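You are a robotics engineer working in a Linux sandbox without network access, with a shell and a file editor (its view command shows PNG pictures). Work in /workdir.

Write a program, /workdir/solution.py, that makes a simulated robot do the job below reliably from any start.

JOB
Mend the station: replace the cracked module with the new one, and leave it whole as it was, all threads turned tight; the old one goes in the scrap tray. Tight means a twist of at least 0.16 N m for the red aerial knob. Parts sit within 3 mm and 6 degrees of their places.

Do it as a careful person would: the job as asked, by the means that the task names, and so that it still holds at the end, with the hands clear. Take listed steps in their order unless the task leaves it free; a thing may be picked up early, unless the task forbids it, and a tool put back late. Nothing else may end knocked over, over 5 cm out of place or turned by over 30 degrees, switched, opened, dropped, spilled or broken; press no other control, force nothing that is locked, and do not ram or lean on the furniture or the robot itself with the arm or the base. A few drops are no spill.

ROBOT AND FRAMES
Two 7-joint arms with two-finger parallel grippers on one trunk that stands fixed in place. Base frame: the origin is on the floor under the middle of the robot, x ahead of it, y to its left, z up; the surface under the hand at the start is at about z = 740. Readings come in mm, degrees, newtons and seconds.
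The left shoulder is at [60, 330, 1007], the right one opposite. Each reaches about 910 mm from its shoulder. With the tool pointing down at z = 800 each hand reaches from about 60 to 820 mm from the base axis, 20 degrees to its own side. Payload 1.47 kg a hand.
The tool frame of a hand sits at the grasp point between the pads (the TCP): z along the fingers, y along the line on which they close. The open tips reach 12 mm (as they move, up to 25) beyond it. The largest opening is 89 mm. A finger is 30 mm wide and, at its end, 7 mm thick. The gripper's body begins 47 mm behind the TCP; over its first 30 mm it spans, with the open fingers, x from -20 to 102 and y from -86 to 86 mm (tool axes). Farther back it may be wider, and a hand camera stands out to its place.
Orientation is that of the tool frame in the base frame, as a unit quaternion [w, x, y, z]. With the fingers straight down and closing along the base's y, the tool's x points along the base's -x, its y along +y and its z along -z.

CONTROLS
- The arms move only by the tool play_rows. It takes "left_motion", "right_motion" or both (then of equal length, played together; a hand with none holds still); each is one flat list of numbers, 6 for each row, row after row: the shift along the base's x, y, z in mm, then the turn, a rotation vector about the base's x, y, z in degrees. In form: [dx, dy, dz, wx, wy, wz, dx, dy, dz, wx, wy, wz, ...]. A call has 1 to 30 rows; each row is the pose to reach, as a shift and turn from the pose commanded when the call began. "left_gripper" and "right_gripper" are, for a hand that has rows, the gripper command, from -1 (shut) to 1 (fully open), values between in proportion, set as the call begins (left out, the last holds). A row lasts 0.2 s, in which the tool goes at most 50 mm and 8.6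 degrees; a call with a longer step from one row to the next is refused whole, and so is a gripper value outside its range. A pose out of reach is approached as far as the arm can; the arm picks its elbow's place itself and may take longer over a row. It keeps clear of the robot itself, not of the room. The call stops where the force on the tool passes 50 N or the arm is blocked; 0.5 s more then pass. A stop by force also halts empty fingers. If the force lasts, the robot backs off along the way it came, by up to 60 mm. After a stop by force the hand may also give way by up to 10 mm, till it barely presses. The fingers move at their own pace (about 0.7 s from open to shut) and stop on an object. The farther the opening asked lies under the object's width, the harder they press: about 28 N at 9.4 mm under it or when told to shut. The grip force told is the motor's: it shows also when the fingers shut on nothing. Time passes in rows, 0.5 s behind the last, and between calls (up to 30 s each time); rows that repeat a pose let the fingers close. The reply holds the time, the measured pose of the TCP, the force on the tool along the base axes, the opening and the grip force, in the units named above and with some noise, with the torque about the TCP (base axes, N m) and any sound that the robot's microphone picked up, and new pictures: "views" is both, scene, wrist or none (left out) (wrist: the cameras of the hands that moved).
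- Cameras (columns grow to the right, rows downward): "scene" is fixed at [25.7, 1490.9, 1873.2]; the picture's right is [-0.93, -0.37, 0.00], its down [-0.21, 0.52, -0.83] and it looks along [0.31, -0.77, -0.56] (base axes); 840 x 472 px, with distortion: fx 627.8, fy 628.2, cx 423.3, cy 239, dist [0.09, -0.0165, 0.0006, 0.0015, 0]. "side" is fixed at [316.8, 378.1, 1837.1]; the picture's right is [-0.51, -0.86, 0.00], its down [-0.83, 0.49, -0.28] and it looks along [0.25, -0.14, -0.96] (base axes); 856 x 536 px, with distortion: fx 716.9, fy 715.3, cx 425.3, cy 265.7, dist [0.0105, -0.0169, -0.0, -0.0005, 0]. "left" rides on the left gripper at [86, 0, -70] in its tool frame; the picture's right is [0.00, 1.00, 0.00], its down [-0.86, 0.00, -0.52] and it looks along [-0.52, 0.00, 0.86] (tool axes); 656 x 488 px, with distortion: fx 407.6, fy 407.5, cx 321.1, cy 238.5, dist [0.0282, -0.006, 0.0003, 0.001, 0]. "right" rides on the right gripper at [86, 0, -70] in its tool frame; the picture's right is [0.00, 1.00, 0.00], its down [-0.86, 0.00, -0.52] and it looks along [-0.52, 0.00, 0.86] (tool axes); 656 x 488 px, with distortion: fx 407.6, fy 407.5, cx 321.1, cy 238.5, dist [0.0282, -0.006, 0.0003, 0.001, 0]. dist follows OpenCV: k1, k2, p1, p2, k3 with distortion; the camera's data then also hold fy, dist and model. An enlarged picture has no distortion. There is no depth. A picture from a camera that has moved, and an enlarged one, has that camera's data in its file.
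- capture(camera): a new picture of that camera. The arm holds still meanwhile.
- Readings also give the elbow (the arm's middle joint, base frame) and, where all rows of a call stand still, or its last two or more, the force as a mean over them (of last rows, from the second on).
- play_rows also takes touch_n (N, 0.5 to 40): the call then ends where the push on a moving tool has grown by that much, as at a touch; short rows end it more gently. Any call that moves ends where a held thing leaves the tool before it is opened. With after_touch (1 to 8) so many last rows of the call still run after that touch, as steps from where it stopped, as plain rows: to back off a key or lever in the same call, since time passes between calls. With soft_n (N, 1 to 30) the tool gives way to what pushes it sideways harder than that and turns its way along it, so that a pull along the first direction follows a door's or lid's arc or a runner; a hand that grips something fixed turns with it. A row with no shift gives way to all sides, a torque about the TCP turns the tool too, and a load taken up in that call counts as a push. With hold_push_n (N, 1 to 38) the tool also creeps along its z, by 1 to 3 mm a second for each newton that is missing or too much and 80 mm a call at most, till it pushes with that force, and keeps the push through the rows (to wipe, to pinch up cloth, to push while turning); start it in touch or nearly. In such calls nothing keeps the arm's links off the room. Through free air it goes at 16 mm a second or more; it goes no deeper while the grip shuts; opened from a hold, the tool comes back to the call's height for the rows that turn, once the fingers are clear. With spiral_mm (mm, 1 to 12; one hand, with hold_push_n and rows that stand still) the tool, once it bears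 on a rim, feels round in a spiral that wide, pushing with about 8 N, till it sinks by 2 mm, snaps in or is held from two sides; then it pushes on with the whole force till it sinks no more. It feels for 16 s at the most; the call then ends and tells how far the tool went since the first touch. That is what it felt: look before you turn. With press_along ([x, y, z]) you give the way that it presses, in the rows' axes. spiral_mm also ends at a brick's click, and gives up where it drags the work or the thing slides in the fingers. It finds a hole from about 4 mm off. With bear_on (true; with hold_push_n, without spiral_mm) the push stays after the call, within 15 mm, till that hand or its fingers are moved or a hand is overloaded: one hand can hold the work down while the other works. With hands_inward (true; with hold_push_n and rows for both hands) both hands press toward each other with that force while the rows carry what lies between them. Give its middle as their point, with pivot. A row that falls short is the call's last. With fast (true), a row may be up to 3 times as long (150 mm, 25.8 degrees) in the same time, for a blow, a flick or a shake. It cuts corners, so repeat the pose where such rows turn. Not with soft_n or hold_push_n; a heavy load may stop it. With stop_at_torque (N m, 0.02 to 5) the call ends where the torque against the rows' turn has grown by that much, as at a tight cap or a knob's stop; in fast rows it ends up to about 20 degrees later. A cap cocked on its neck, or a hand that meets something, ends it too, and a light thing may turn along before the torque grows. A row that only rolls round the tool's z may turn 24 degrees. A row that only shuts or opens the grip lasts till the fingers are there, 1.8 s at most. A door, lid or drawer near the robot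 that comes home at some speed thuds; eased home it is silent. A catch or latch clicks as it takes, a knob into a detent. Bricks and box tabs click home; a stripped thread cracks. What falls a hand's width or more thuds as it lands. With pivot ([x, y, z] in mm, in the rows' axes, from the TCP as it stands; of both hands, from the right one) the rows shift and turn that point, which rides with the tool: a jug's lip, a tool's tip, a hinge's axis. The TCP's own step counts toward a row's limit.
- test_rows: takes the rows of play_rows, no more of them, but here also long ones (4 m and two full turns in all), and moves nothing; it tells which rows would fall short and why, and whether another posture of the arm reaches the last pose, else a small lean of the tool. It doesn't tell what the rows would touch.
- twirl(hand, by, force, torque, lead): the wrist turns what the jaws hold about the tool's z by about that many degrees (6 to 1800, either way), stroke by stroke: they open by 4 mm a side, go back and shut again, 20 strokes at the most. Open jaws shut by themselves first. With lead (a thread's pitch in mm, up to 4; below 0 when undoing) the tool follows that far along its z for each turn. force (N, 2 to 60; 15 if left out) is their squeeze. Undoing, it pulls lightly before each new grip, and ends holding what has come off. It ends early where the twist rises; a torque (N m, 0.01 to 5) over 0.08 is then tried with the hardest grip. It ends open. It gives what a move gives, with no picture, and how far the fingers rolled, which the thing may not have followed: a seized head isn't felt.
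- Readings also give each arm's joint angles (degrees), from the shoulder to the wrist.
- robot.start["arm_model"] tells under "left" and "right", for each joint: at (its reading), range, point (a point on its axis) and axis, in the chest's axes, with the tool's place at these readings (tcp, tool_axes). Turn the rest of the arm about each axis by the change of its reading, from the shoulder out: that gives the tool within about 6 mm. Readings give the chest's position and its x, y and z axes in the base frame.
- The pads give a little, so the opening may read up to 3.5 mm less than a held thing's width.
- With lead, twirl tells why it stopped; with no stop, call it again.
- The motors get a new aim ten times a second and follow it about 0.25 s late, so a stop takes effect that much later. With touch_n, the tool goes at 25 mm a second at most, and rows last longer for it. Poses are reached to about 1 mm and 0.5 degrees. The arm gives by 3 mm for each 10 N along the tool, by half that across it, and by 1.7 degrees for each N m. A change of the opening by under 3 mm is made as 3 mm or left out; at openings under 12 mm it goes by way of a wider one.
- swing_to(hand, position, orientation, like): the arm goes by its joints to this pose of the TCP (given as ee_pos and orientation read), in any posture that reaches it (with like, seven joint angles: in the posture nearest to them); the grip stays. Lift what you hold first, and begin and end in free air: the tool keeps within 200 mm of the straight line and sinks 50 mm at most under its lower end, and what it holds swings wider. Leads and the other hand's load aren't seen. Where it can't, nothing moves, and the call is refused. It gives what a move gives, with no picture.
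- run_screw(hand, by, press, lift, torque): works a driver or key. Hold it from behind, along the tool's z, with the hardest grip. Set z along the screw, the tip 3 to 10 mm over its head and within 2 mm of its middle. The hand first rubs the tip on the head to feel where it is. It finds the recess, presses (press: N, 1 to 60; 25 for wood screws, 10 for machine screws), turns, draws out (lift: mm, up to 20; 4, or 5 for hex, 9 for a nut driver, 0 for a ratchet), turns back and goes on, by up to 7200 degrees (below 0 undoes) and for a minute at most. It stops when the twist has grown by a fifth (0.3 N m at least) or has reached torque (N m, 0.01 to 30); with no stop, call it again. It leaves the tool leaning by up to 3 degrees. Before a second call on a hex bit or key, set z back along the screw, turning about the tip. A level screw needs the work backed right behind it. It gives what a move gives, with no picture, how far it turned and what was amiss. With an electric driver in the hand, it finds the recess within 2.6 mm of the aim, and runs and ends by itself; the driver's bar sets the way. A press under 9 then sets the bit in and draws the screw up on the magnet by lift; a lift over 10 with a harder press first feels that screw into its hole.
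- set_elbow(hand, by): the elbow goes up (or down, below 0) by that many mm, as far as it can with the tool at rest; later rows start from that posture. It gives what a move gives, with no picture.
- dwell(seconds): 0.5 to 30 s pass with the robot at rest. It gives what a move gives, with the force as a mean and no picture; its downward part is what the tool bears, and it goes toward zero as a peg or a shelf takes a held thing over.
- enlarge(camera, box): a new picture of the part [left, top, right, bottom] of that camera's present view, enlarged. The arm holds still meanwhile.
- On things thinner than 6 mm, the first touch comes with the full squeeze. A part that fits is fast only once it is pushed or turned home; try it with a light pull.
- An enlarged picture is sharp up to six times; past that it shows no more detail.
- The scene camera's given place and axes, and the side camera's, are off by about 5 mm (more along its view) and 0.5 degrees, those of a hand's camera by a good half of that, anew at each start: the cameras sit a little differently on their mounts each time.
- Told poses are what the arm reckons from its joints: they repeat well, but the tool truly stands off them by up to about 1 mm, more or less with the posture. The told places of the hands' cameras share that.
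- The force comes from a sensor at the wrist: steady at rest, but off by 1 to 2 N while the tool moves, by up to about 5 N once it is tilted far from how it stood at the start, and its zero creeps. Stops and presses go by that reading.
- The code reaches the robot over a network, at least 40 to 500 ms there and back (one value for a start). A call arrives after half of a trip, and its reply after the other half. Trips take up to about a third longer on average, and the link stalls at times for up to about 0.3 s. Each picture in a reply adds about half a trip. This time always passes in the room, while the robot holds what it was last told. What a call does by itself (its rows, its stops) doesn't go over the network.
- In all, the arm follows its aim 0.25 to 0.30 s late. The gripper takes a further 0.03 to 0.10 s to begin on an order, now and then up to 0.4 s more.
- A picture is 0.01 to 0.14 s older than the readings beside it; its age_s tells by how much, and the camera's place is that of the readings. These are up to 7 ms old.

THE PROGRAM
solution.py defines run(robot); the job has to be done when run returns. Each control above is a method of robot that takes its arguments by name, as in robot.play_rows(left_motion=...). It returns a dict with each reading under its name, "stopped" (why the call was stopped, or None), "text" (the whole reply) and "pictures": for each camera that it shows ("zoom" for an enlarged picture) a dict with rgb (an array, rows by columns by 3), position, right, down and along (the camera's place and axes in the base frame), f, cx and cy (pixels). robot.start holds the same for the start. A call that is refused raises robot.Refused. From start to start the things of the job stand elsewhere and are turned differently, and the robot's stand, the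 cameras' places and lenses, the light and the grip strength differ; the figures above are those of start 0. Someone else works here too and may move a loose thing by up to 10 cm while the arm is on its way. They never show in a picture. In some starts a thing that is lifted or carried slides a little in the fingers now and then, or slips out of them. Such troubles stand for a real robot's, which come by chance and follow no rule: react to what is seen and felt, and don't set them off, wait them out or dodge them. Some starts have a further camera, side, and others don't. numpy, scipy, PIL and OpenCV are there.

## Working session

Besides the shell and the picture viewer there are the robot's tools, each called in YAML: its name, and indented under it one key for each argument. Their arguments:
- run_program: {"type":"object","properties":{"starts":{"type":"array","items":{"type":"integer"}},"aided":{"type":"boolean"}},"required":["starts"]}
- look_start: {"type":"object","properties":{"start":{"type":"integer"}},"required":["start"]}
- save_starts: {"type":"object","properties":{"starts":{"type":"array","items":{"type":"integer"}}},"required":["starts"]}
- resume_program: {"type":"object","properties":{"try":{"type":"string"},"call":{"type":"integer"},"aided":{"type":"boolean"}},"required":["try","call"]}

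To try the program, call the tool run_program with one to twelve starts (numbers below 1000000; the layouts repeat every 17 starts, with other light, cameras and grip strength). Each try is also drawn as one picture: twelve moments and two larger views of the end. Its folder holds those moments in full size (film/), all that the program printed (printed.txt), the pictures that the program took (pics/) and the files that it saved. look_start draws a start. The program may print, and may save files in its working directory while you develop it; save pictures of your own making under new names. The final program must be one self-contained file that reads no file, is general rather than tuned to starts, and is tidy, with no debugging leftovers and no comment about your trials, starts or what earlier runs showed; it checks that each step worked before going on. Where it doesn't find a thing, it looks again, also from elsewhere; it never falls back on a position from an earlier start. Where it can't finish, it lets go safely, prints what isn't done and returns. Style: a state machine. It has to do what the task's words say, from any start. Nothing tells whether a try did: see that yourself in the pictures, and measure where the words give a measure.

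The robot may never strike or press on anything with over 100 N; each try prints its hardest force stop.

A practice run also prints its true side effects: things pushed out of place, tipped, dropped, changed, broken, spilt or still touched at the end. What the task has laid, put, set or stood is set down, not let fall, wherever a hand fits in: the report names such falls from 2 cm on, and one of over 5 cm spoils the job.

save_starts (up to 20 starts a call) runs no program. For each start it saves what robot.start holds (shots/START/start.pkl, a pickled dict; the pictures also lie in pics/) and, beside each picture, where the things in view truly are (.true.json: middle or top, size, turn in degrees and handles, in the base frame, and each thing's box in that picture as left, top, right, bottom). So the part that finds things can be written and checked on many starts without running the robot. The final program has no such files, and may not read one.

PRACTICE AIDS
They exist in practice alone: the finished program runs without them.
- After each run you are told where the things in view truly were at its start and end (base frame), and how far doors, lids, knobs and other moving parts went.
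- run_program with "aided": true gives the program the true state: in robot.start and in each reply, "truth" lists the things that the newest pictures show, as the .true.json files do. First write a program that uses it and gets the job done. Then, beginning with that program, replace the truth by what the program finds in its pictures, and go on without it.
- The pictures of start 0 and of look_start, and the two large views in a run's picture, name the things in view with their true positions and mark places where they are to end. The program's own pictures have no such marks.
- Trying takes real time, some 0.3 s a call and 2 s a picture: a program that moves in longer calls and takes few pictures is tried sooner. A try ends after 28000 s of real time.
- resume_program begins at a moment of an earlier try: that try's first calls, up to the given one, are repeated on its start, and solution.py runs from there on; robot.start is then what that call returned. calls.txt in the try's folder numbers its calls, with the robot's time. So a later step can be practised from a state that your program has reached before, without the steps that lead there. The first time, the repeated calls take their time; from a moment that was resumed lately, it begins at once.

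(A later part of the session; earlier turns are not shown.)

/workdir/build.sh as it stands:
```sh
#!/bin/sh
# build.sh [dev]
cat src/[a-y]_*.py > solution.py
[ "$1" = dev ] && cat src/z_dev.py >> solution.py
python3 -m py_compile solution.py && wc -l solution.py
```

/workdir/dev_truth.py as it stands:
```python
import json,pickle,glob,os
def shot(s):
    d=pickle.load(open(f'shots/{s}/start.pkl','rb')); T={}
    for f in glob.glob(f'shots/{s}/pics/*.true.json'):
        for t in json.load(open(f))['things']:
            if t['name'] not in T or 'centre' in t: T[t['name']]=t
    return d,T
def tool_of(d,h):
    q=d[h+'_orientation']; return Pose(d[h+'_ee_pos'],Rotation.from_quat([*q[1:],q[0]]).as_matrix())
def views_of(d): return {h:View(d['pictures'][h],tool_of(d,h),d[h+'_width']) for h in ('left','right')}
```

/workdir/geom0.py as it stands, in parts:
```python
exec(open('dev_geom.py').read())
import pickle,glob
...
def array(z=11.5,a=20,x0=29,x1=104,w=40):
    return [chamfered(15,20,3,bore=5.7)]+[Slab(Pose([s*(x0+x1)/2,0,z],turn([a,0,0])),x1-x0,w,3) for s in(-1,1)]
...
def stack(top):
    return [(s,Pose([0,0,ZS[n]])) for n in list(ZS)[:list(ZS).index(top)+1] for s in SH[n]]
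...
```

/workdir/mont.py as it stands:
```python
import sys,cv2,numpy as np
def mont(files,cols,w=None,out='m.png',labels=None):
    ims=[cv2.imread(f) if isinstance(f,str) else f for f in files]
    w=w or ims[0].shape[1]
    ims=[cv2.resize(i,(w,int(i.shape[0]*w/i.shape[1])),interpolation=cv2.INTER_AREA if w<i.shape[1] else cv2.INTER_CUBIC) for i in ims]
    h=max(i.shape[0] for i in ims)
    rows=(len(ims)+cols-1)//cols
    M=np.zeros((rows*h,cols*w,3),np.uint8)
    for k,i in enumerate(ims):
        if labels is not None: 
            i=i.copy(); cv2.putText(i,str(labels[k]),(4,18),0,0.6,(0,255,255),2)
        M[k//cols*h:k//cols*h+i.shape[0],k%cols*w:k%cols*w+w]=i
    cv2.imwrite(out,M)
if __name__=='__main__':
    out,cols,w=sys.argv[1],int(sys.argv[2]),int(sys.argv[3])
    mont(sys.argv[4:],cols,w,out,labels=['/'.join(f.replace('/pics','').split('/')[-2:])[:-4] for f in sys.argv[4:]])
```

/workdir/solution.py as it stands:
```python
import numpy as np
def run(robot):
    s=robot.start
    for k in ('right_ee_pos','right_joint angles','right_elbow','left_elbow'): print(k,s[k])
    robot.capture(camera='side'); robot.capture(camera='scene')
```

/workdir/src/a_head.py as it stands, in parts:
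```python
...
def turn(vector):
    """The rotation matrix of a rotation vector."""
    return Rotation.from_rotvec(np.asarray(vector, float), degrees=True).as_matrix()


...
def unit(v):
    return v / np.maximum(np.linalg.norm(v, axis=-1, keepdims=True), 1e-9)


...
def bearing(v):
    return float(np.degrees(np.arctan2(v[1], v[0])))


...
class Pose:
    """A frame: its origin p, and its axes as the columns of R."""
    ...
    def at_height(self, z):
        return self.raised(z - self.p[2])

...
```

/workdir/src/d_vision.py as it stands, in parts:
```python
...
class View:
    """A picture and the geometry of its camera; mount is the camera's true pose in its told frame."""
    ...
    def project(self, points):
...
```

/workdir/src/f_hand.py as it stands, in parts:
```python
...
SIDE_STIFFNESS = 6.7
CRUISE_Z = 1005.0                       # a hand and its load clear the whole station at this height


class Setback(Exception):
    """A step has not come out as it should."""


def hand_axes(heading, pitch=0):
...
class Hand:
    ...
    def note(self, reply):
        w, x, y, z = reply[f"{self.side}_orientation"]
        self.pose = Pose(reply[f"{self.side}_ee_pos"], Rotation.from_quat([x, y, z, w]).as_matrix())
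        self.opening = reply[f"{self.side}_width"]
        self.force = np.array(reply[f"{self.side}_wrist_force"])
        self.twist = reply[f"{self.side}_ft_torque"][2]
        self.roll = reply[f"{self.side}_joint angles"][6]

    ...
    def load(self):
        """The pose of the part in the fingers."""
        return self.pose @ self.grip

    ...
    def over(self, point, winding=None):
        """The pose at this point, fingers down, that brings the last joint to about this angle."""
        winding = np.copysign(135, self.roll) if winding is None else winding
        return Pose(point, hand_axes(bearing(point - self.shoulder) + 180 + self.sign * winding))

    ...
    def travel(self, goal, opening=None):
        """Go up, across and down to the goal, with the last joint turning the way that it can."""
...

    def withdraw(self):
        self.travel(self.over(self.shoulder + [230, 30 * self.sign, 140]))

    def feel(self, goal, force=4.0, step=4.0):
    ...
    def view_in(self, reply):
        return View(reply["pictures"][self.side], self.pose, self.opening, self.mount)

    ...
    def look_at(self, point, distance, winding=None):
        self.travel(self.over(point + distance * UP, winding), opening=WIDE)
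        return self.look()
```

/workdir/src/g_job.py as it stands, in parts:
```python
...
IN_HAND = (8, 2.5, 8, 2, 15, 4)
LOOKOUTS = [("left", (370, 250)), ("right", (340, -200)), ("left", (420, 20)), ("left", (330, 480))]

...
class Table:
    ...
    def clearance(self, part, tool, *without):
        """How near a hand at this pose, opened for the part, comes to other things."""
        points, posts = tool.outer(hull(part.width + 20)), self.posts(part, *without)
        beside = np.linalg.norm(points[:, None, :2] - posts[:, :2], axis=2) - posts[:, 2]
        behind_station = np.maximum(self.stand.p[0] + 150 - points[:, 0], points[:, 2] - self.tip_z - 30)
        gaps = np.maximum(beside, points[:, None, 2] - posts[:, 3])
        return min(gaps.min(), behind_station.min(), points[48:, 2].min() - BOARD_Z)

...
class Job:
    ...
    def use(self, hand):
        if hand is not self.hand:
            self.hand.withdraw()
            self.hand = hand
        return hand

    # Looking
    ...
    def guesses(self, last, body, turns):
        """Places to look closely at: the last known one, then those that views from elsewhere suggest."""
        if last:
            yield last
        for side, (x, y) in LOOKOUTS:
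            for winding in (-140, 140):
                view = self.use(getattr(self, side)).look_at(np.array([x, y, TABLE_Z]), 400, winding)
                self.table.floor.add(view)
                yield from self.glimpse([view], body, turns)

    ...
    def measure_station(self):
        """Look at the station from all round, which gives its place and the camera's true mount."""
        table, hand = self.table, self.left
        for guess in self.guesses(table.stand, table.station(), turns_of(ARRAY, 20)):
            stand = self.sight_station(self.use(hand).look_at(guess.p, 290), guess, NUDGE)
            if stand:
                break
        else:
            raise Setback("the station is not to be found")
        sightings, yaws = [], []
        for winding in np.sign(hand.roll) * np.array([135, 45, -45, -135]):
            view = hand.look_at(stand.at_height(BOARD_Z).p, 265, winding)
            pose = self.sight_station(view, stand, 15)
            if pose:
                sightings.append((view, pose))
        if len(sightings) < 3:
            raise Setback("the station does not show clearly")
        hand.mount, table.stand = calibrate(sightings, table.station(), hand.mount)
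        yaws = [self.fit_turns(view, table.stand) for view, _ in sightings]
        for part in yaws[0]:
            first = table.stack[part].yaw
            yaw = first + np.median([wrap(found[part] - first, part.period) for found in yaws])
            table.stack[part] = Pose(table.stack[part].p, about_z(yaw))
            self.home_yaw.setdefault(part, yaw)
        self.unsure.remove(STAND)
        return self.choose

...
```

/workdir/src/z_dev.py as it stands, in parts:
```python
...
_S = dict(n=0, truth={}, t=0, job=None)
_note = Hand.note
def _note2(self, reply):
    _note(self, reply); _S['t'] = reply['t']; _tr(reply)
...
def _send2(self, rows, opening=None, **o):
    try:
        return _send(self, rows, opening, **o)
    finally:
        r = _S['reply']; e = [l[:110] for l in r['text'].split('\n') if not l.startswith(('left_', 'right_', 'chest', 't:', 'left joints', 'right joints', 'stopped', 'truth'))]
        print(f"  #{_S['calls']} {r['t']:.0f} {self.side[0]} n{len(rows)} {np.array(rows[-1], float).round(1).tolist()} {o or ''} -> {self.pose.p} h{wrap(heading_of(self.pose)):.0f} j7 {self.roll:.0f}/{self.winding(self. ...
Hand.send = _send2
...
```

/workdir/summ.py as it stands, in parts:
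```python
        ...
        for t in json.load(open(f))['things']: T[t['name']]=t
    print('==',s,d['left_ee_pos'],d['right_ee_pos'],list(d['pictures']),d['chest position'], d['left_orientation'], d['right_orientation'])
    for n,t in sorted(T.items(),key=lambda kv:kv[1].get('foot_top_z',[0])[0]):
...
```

View /workdir/v/blk.png

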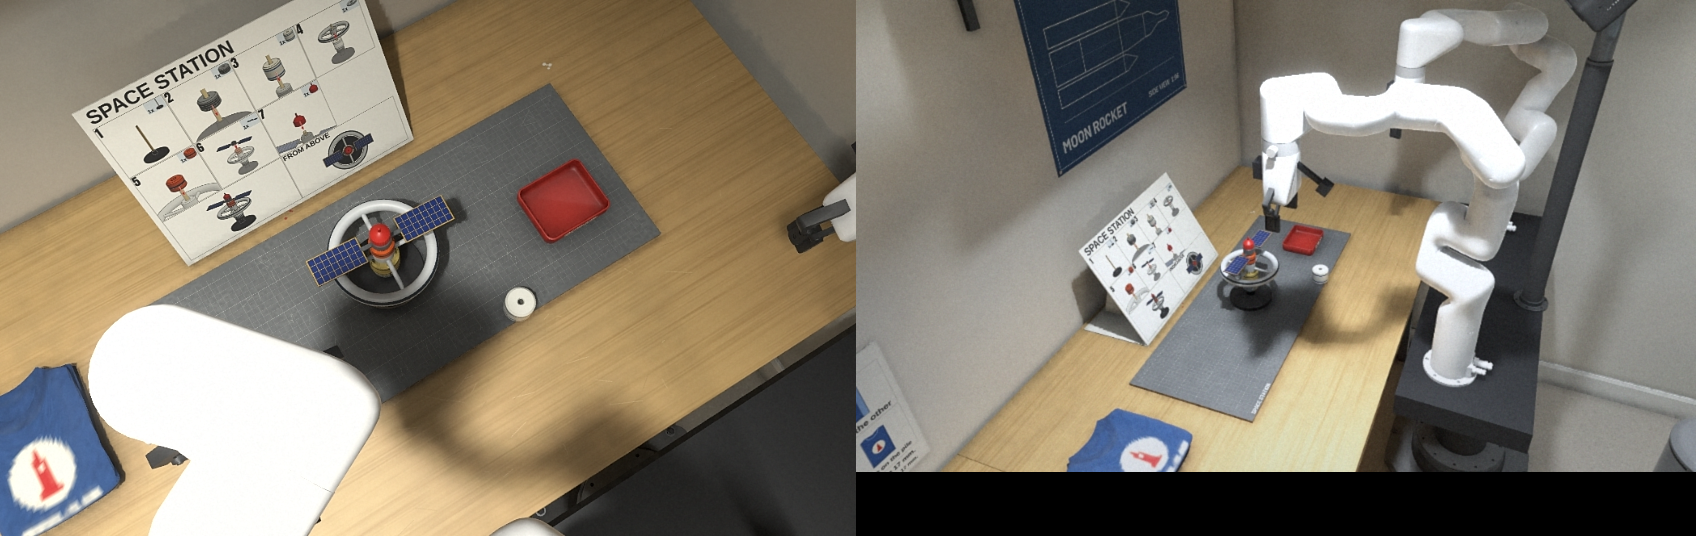

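```bash
cd /workdir && python3 - <<'EOF'
import json,numpy as np,cv2
def bp(j,px,z=740):
    c=json.load(open(j))
    K=np.array([[c['f'],0,c['cx']],[0,c.get('fy',c['f']),c['cy']],[0,0,1]])
    n=cv2.undistortPoints(np.array(px,float)[:,None],K,np.array(c.get('dist',[0]*5)))[:,0]
    d=n[:,:1]*c['right']+n[:,1:]*c['down']+np.array(c['along'])
    p=np.array(c['position']);return (p+d*((z-p[2])/d[:,2])[:,None]).round()
print(bp('runs/015_start0/pics/003_side.json',[(692,2),(770,95),(828,160),(856,300),(560,505),(0,232),(470,0)]))
print(bp('runs/015_start0/pics/004_scene.json',[(1245-856,165),(1435-856,200),(1380-856,470)]))
EOF
```

```text
[[ 781. -449.  740.]
 [ 561. -453.  740.]
 [ 416. -460.  740.]
 [ 205. -342.  740.]
 [ 186.  228.  740.]
 [ 995.  776.  740.]
 [ 986. -109.  740.]]
[[ 973. -507.  740.]
 [ 235. -510.  740.]
 [ 141.  644.  740.]]
```

```bash
cd /workdir && cat dev_geom.py | head -30; python3 - <<'EOF'
exec(open('dev_geom.py').read())
import pickle,json
tiles=[]
for s in range(17):
    st=pickle.load(open(f'shots/{s}/start.pkl','rb'))
    xs=np.arange(1100,-100,-4.);ys=np.arange(300,-900,-4.)
    P=np.stack(np.meshgrid(xs,ys,indexing='ij'),-1);P=np.dstack([P,np.full(P.shape[:2],740.)])
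    im=np.zeros((*P.shape[:2],3),np.uint8)
    for cam in ('scene','right'):
        v=View(st['pictures'][cam]);px=v.project(P).astype('f4')
        w=cv2.remap(v.rgb,px,None,cv2.INTER_LINEAR);m=(px[...,0]>1)&(px[...,1]>1)&(px[...,0]<v.size[0]-2)&(px[...,1]<v.size[1]-2)
        im[m]=w[m]
    for y in (-330,-450,-600):
        c=int((300-y)/4);im[::3,c]=(0,255,0)
    cv2.circle(im,(int(630/4),int(1040/4)),4,(255,0,0),-1)
    e=st['right_elbow'];cv2.circle(im,(int((300-e[1])/4),int((1100-e[0])/4)),4,(0,0,255),-1)
    e=st['right_ee_pos'];cv2.circle(im,(int((300-e[1])/4),int((1100-e[0])/4)),4,(255,0,255),-1)
    cv2.putText(im,str(s),(3,20),0,.7,(255,255,0),2);tiles.append(im)
    print(s,st['right_joint angles'],st['right_elbow'],st['right_ee_pos'])
tiles.append(tiles[0]*0)
o=np.vstack([np.hstack(tiles[i:i+6]) for i in (0,6,12)]);cv2.imwrite('v/walls.png',o[...,::-1])
EOF
```

```text
import glob as _g
for _f in sorted(_g.glob('src/[a-e]_*.py')): exec(open(_f).read())
np.set_printoptions(precision=2,suppress=True,linewidth=200)
exec(open('dev_truth.py').read())
from mont import mont
import time
def load(f,mount=None):
    d=pickle.load(open(glob.glob('runs/%s_*/%s.pkl'%tuple(f.split('/')))[0],'rb')); return View(d['pic'],Pose(d['p'],d['R']),d['w'],mount)
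def draw(view,pts,scale=1,im=None):
    im=cv2.resize(view.rgb[:,:,::-1].copy(),None,fx=scale,fy=scale,interpolation=cv2.INTER_CUBIC) if im is None else im
    for u in view.project(pts): cv2.circle(im,tuple(np.rint(((u+.5)*scale-.5)*8).astype(int)),6,(0,255,0),-1,cv2.LINE_AA,3)
    return im
0 [44.0, -14.2, 4.2, 102.6, 1.0, 91.5, -131.9] [41.9, -342.1, 1303.9] [318.8, -30.9, 1143.8]
1 [36.7, -10.5, 1.2, 97.2, 0.2, 93.3, -142.1] [58.1, -330.1, 1304.9] [384.1, -76.0, 1155.0]
2 [21.6, 7.1, 16.8, 80.9, -2.1, 92.4, -141.7] [133.9, -283.7, 1291.9] [461.8, -29.5, 1135.8]
3 [64.8, -20.3, -24.2, 96.2, -8.4, 102.4, -139.8] [55.0, -391.2, 1297.9] [364.1, -145.6, 1199.7]
4 [70.3, -24.1, -27.8, 101.2, -11.2, 100.2, -137.4] [57.1, -410.8, 1293.1] [361.0, -151.0, 1182.2]
5 [35.4, -6.0, 3.6, 86.4, 0.4, 99.6, -141.0] [76.1, -315.0, 1304.0] [387.0, -62.1, 1190.7]
6 [60.8, -21.3, -21.4, 104.7, -7.7, 95.2, -139.8] [47.1, -392.7, 1298.0] [367.6, -136.3, 1158.4]
7 [60.1, -18.9, -20.7, 97.7, -6.7, 99.9, -140.8] [51.9, -381.0, 1299.9] [367.4, -134.6, 1188.7]
8 [45.8, -5.9, 5.2, 84.0, 0.3, 101.9, -128.9] [71.9, -310.8, 1304.0] [320.3, -3.9, 1203.4]
9 [42.8, -13.1, 4.7, 95.2, 1.1, 97.8, -132.5] [46.0, -337.1, 1303.8] [318.0, -37.2, 1180.4]
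10 [45.3, -15.5, -7.4, 112.0, -1.9, 83.3, -141.6] [45.0, -354.9, 1302.8] [379.9, -92.4, 1094.3]
11 [61.5, -26.9, -22.8, 115.6, -10.1, 89.5, -139.1] [35.0, -417.9, 1290.2] [360.3, -153.4, 1116.7]
12 [40.3, -11.1, -2.7, 95.6, -0.5, 95.6, -142.3] [58.0, -335.2, 1305.2] [382.3, -85.3, 1167.9]
13 [68.3, -32.9, -25.7, 104.4, -14.2, 105.3, -137.5] [36.8, -450.0, 1278.8] [334.8, -202.6, 1195.0]
14 [61.7, -31.1, -23.1, 115.2, -11.6, 93.8, -139.2] [26.1, -437.0, 1283.1] [348.2, -177.7, 1134.5]
15 [69.7, -29.6, -27.4, 108.0, -13.3, 98.6, -136.6] [47.0, -436.0, 1285.0] [352.0, -172.4, 1163.4]
16 [43.5, -11.9, -5.5, 97.3, -1.2, 94.5, -141.9] [57.1, -339.8, 1303.9] [381.7, -87.7, 1161.8]
```

View /workdir/v/walls.png

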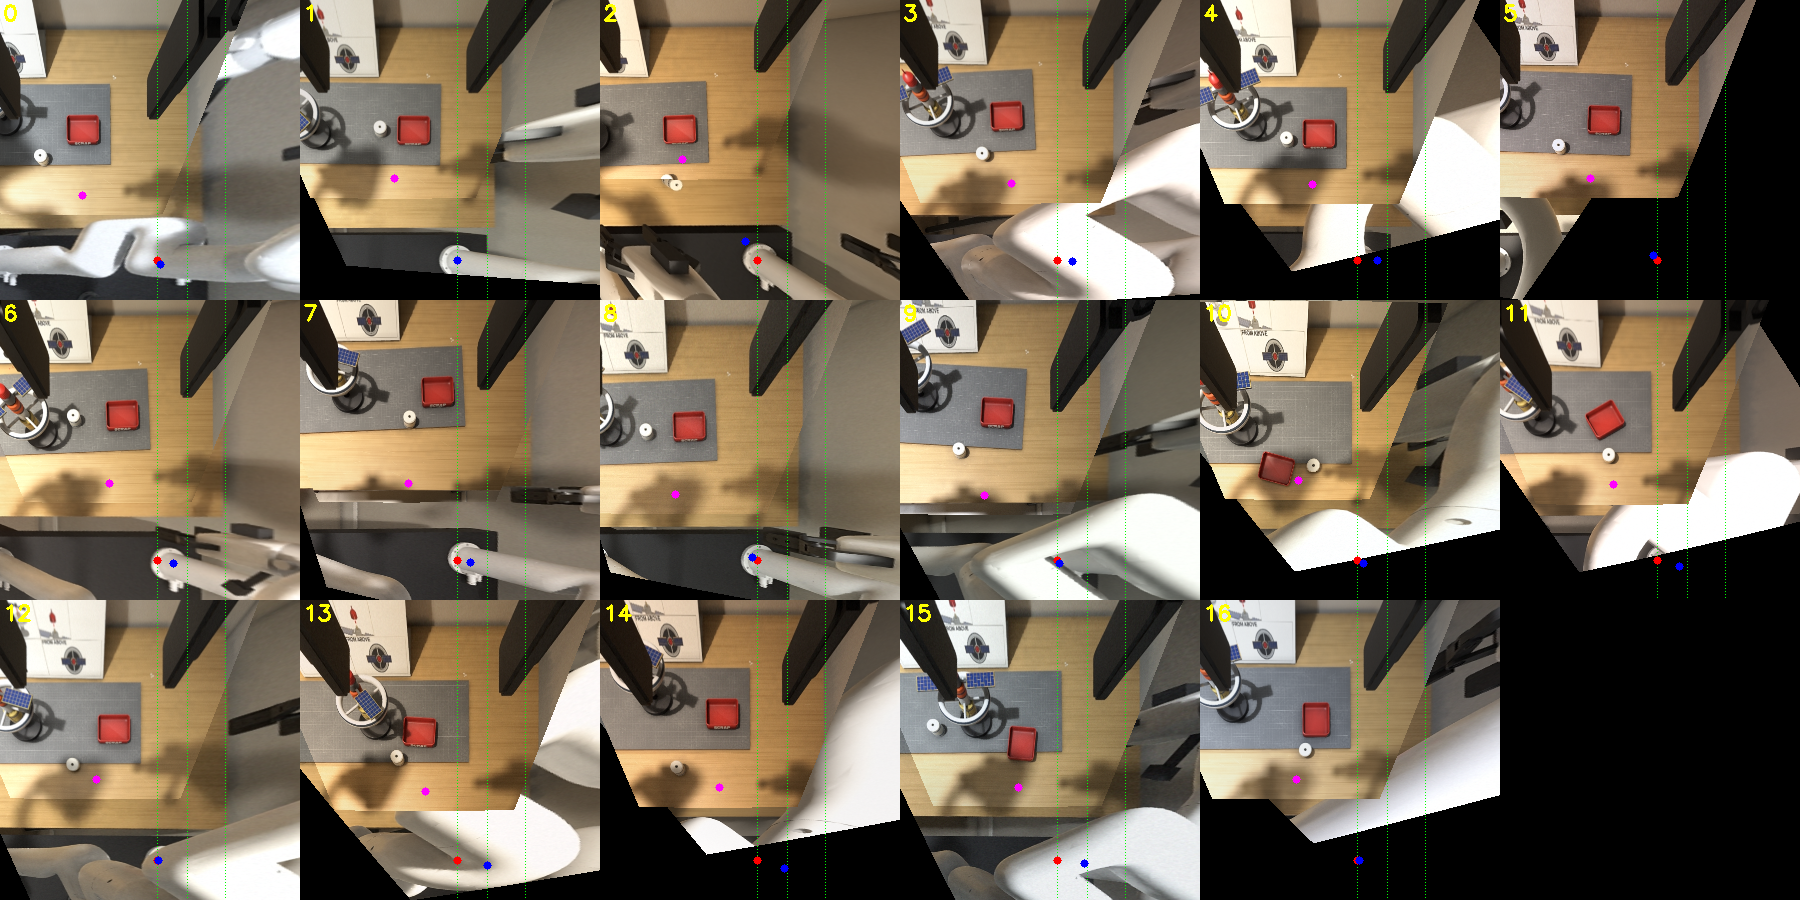

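```bash
cd /workdir && cat > dev_fk.py <<'EOF'
def fk(model,q):
    pts=np.array(model['point'],float);ax=np.array(model['axis'],float);tcp=np.array(model['tcp'],float);R=np.array(model['tool_axes'],float).T
    for i in range(7):
        T=turn(unit(ax[i])*(q[i]-model['at'][i]));c=pts[i].copy()
        pts[i+1:]=(pts[i+1:]-c)@T.T+c;ax[i+1:]=ax[i+1:]@T.T;tcp=T@(tcp-c)+c;R=T@R
    return pts+[0,0,1007],ax,Pose(tcp+[0,0,1007],R)
EOF
python3 - <<'EOF'
exec(open('dev_geom.py').read());exec(open('dev_fk.py').read())
m=pickle.load(open('shots/0/start.pkl','rb'))['arm_model']['right']
def ik(p):
    r=least_squares(lambda x:np.r_[fk(m,[x[0],x[1],0,x[2],0,x[3],-135])[2].p-p,100*fk(m,[x[0],x[1],0,x[2],0,x[3],-135])[2].R[:2,2]],[5,-30,100,90]).x
    return np.array([r[0],r[1],0,r[2],0,r[3],-135])
def reach(q):
    pts,ax,t=fk(m,q);e,w=pts[3],pts[4]
    corner=e+((w-e)-((w-e)@ax[4])*ax[4])
    return min(e[1],corner[1]),e,t
print('contact',reach([39.4,-26.6,.4,113.2,.2,93.5,-126])[0])
for p in ([290,-315,1147],[260,-320,1250],[230,-320,1250],[260,-330,1280],[450,-230,1100]):
    q=ik(p);print(p,q,reach(q)[1],bearing(reach(q)[2].R[:,1])-90)
    out=[]
    for s in range(17):
        q0=np.array(pickle.load(open(f'shots/{s}/start.pkl','rb'))['right_joint angles'])
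        ys=[reach(q0+t*(q-q0))[0] for t in np.linspace(0,1,21)];out.append((round(ys[0]),round(min(ys))))
    print(out)
EOF
```

```text
contact -385.9263829551879
[290, -315, 1147] [   3.72  -44.35    0.    123.51    0.    100.85 -135.  ] [-106.9  -340.8  1253.24] -41.27668877441127
[(-343, -370), (-333, -363), (-288, -343), (-410, -424), (-431, -441), (-323, -359), (-405, -418), (-397, -413), (-323, -366), (-344, -369), (-355, -378), (-428, -433), (-340, -369), (-477, -477), (-452, -452), (-457, -459), (-345, -374)]
[260, -320, 1250] [   2.85  -38.75    0.    100.92    0.    117.83 -135.  ] [ -82.24 -337.04 1268.39] -42.14438443833994
[(-343, -369), (-333, -362), (-288, -341), (-410, -420), (-431, -438), (-323, -358), (-405, -414), (-397, -409), (-323, -365), (-344, -368), (-355, -376), (-428, -431), (-340, -367), (-477, -477), (-452, -452), (-457, -458), (-345, -372)]
[230, -320, 1250] [   3.35  -43.12    0.    102.75    0.    120.38 -135.  ] [-101.68 -339.43 1256.75] -41.64202887697846
[(-343, -374), (-333, -366), (-288, -344), (-410, -426), (-431, -443), (-323, -362), (-405, -420), (-397, -415), (-323, -371), (-344, -373), (-355, -381), (-428, -435), (-340, -373), (-477, -477), (-452, -453), (-457, -460), (-345, -377)]
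[260, -330, 1280] [  -0.01  -34.69    0.     92.28    0.    122.41 -135.  ] [ -63.57 -329.94 1277.81] -45.005848951744795
[(-343, -364), (-333, -357), (-288, -336), (-410, -416), (-431, -435), (-323, -353), (-405, -411), (-397, -405), (-323, -360), (-344, -364), (-355, -371), (-428, -429), (-340, -363), (-477, -477), (-452, -452), (-457, -457), (-345, -367)]
[450, -230, 1100] [  14.38  -14.37    0.    110.1     0.     84.27 -135.  ] [  38.83 -335.38 1303.87] -30.623110945063452
[(-343, -343), (-333, -336), (-288, -335), (-410, -410), (-431, -431), (-323, -335), (-405, -405), (-397, -397), (-323, -335), (-344, -344), (-355, -355), (-428, -428), (-340, -340), (-477, -477), (-452, -452), (-457, -457), (-345, -345)]
```

```bash
cd /workdir && python3 - <<'EOF'
import re
p='src/f_hand.py';s=open(p).read()
s=s.replace('''CRUISE_Z = 1005.0                       # a hand and its load clear the whole station at this height
''','''CRUISE_Z = 1005.0                       # a hand and its load clear the whole station at this height

# Postures of the left arm, which the right one mirrors: the tool point from the shoulder, and the joints.
# Between them the elbow moves straight back, so it stays clear of a wall beside the robot.
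READY = (390, -100, 93), (-14, -14, 0, 110, 0, 84, 135)
FOLDED = (200, -10, 243), (-3, -39, 0, 101, 0, 118, 135)
''')
s=s.replace('''    def withdraw(self):
        self.travel(self.over(self.shoulder + [230, 30 * self.sign, 140]))
''','''    def assume(self, posture):
        point, joints = (np.array(values, float) for values in posture)
        point[1] *= self.sign
        joints[::2] *= self.sign
        pose = self.over(self.shoulder + point, joints[6])
        reply = self.robot.swing_to(hand=self.side, position=pose.p.tolist(), like=joints.tolist(),
                                    orientation=np.roll(Rotation.from_matrix(pose.R).as_quat(), 1).tolist())
        self.note(reply)
        if reply["stopped"]:
            raise Setback(f"the {self.side} arm was stopped: {reply['stopped']}")

    def withdraw(self):
        if self.pose.p[2] < CRUISE_Z + 60:
            self.travel(self.pose.at_height(CRUISE_Z + 65))
        self.assume(READY)
        self.assume(FOLDED)
''')
open(p,'w').write(s)
p='src/g_job.py';s=open(p).read()
s=s.replace('''LOOKOUTS = [("left", (370, 250)), ("right", (340, -200)), ("left", (420, 20)), ("left", (330, 480))]''','''LOOKOUTS = (420, 250), (430, -30), (400, 480)
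WALL_Y = -400.0                         # a hand never goes farther to the right''')
s=s.replace('''        for side, (x, y) in LOOKOUTS:
            for winding in (-140, 140):
                view = self.use(getattr(self, side)).look_at(''','''        for x, y in LOOKOUTS:
            for winding in (-140, 140):
                view = self.use(self.left).look_at(''')
s=s.replace('''            self.hand = hand
        return hand''','''            self.hand = hand
            hand.assume(READY)
        return hand''')
s=s.replace("return min(gaps.min(), behind_station.min(), points[48:, 2].min() - BOARD_Z)","return min(gaps.min(), behind_station.min(), points[48:, 2].min() - BOARD_Z, points[:, 1].min() - WALL_Y)")
s=s.replace("sightings, yaws = [], []","sightings = []")
open(p,'w').write(s)
p='src/z_dev.py';s=open(p).read()
s=s.replace('''_note = Hand.note
''','''_print = print; _L = open('log.txt', 'w')
def print(*a):
    _print(*a, file=_L, flush=True)
    if not str(a[0]).startswith((' ', '==')): _print(*a)
_as = Hand.assume
def _as2(self, p):
    try: _as(self, p)
    finally: r = _S['reply']; print(f"  #{_S['calls']} {r['t']:.0f} swing {self.side}", r[self.side + '_joint angles'], r[self.side + '_elbow'], r['stopped'])
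Hand.assume = _as2
_note = Hand.note
''')
s=s.replace("{(r['stopped'] or '')[:60]}","{(r['stopped'] or '')[:90]}")
open(p,'w').write(s)
EOF
./build.sh dev
```

```text
1458 solution.py
```

run_program:
  starts: [0]
  aided: true

```text
start 0: the program ran to its end; ended at 232 s after 106 calls; force stops 0; side effects: st wings is still touched; picture: runs/016_start0/film.png
truly, at the start (base frame, mm): station stand middle [615.0, 272.0, 840.0], turned -93.0 degrees; engine module middle [615.0, 272.0, 795.0], turned -93.0 degrees; new module middle [461.0, 126.0, 768.0], turned -102.0 degrees; habitat ring middle [615.0, 272.0, 860.0], turned -93.0 degrees; crew module middle [615.0, 272.0, 889.0], turned -93.0 degrees; solar array middle [615.0, 272.0, 912.0], turned -93.0 degrees; red aerial knob middle [615.0, 272.0, 938.0], turned -93.0 degrees; cracked module middle [615.0, 272.0, 826.0], turned -93.0 degrees; scrap tray top [569.0, -28.0, 752.0], turned -89.0 degrees
truly, at the end (base frame, mm): station stand middle [616.0, 269.0, 840.0], turned -89.0 degrees; engine module middle [616.0, 269.0, 795.0], turned -89.0 degrees; new module middle [461.0, 126.0, 768.0], turned -102.0 degrees; habitat ring middle [616.0, 269.0, 859.0], turned -89.0 degrees; crew module middle [615.0, 269.0, 889.0], turned -96.0 degrees; solar array middle [594.0, 580.0, 808.0], turned -89.0 degrees; red aerial knob middle [669.0, 446.0, 764.0], turned -4.0 degrees; cracked module middle [616.0, 269.0, 826.0], turned -89.0 degrees; scrap tray top [569.0, -28.0, 752.0], turned -89.0 degrees; folded blue t-shirt middle [637.0, 841.0, 771.0], turned -89.0 degrees; folded blue t-shirt middle [647.0, 845.0, 750.0], turned -91.0 degrees; station board middle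 [602.0, 262.0, 744.0], turned -89.0 degrees; station leaflet middle [885.0, 329.0, 873.0], turned -89.0 degrees
Setback in park: the solar array has shifted in the fingers
ABORT
END robot time 231.4 real 321.50611090660095 calls 106
```

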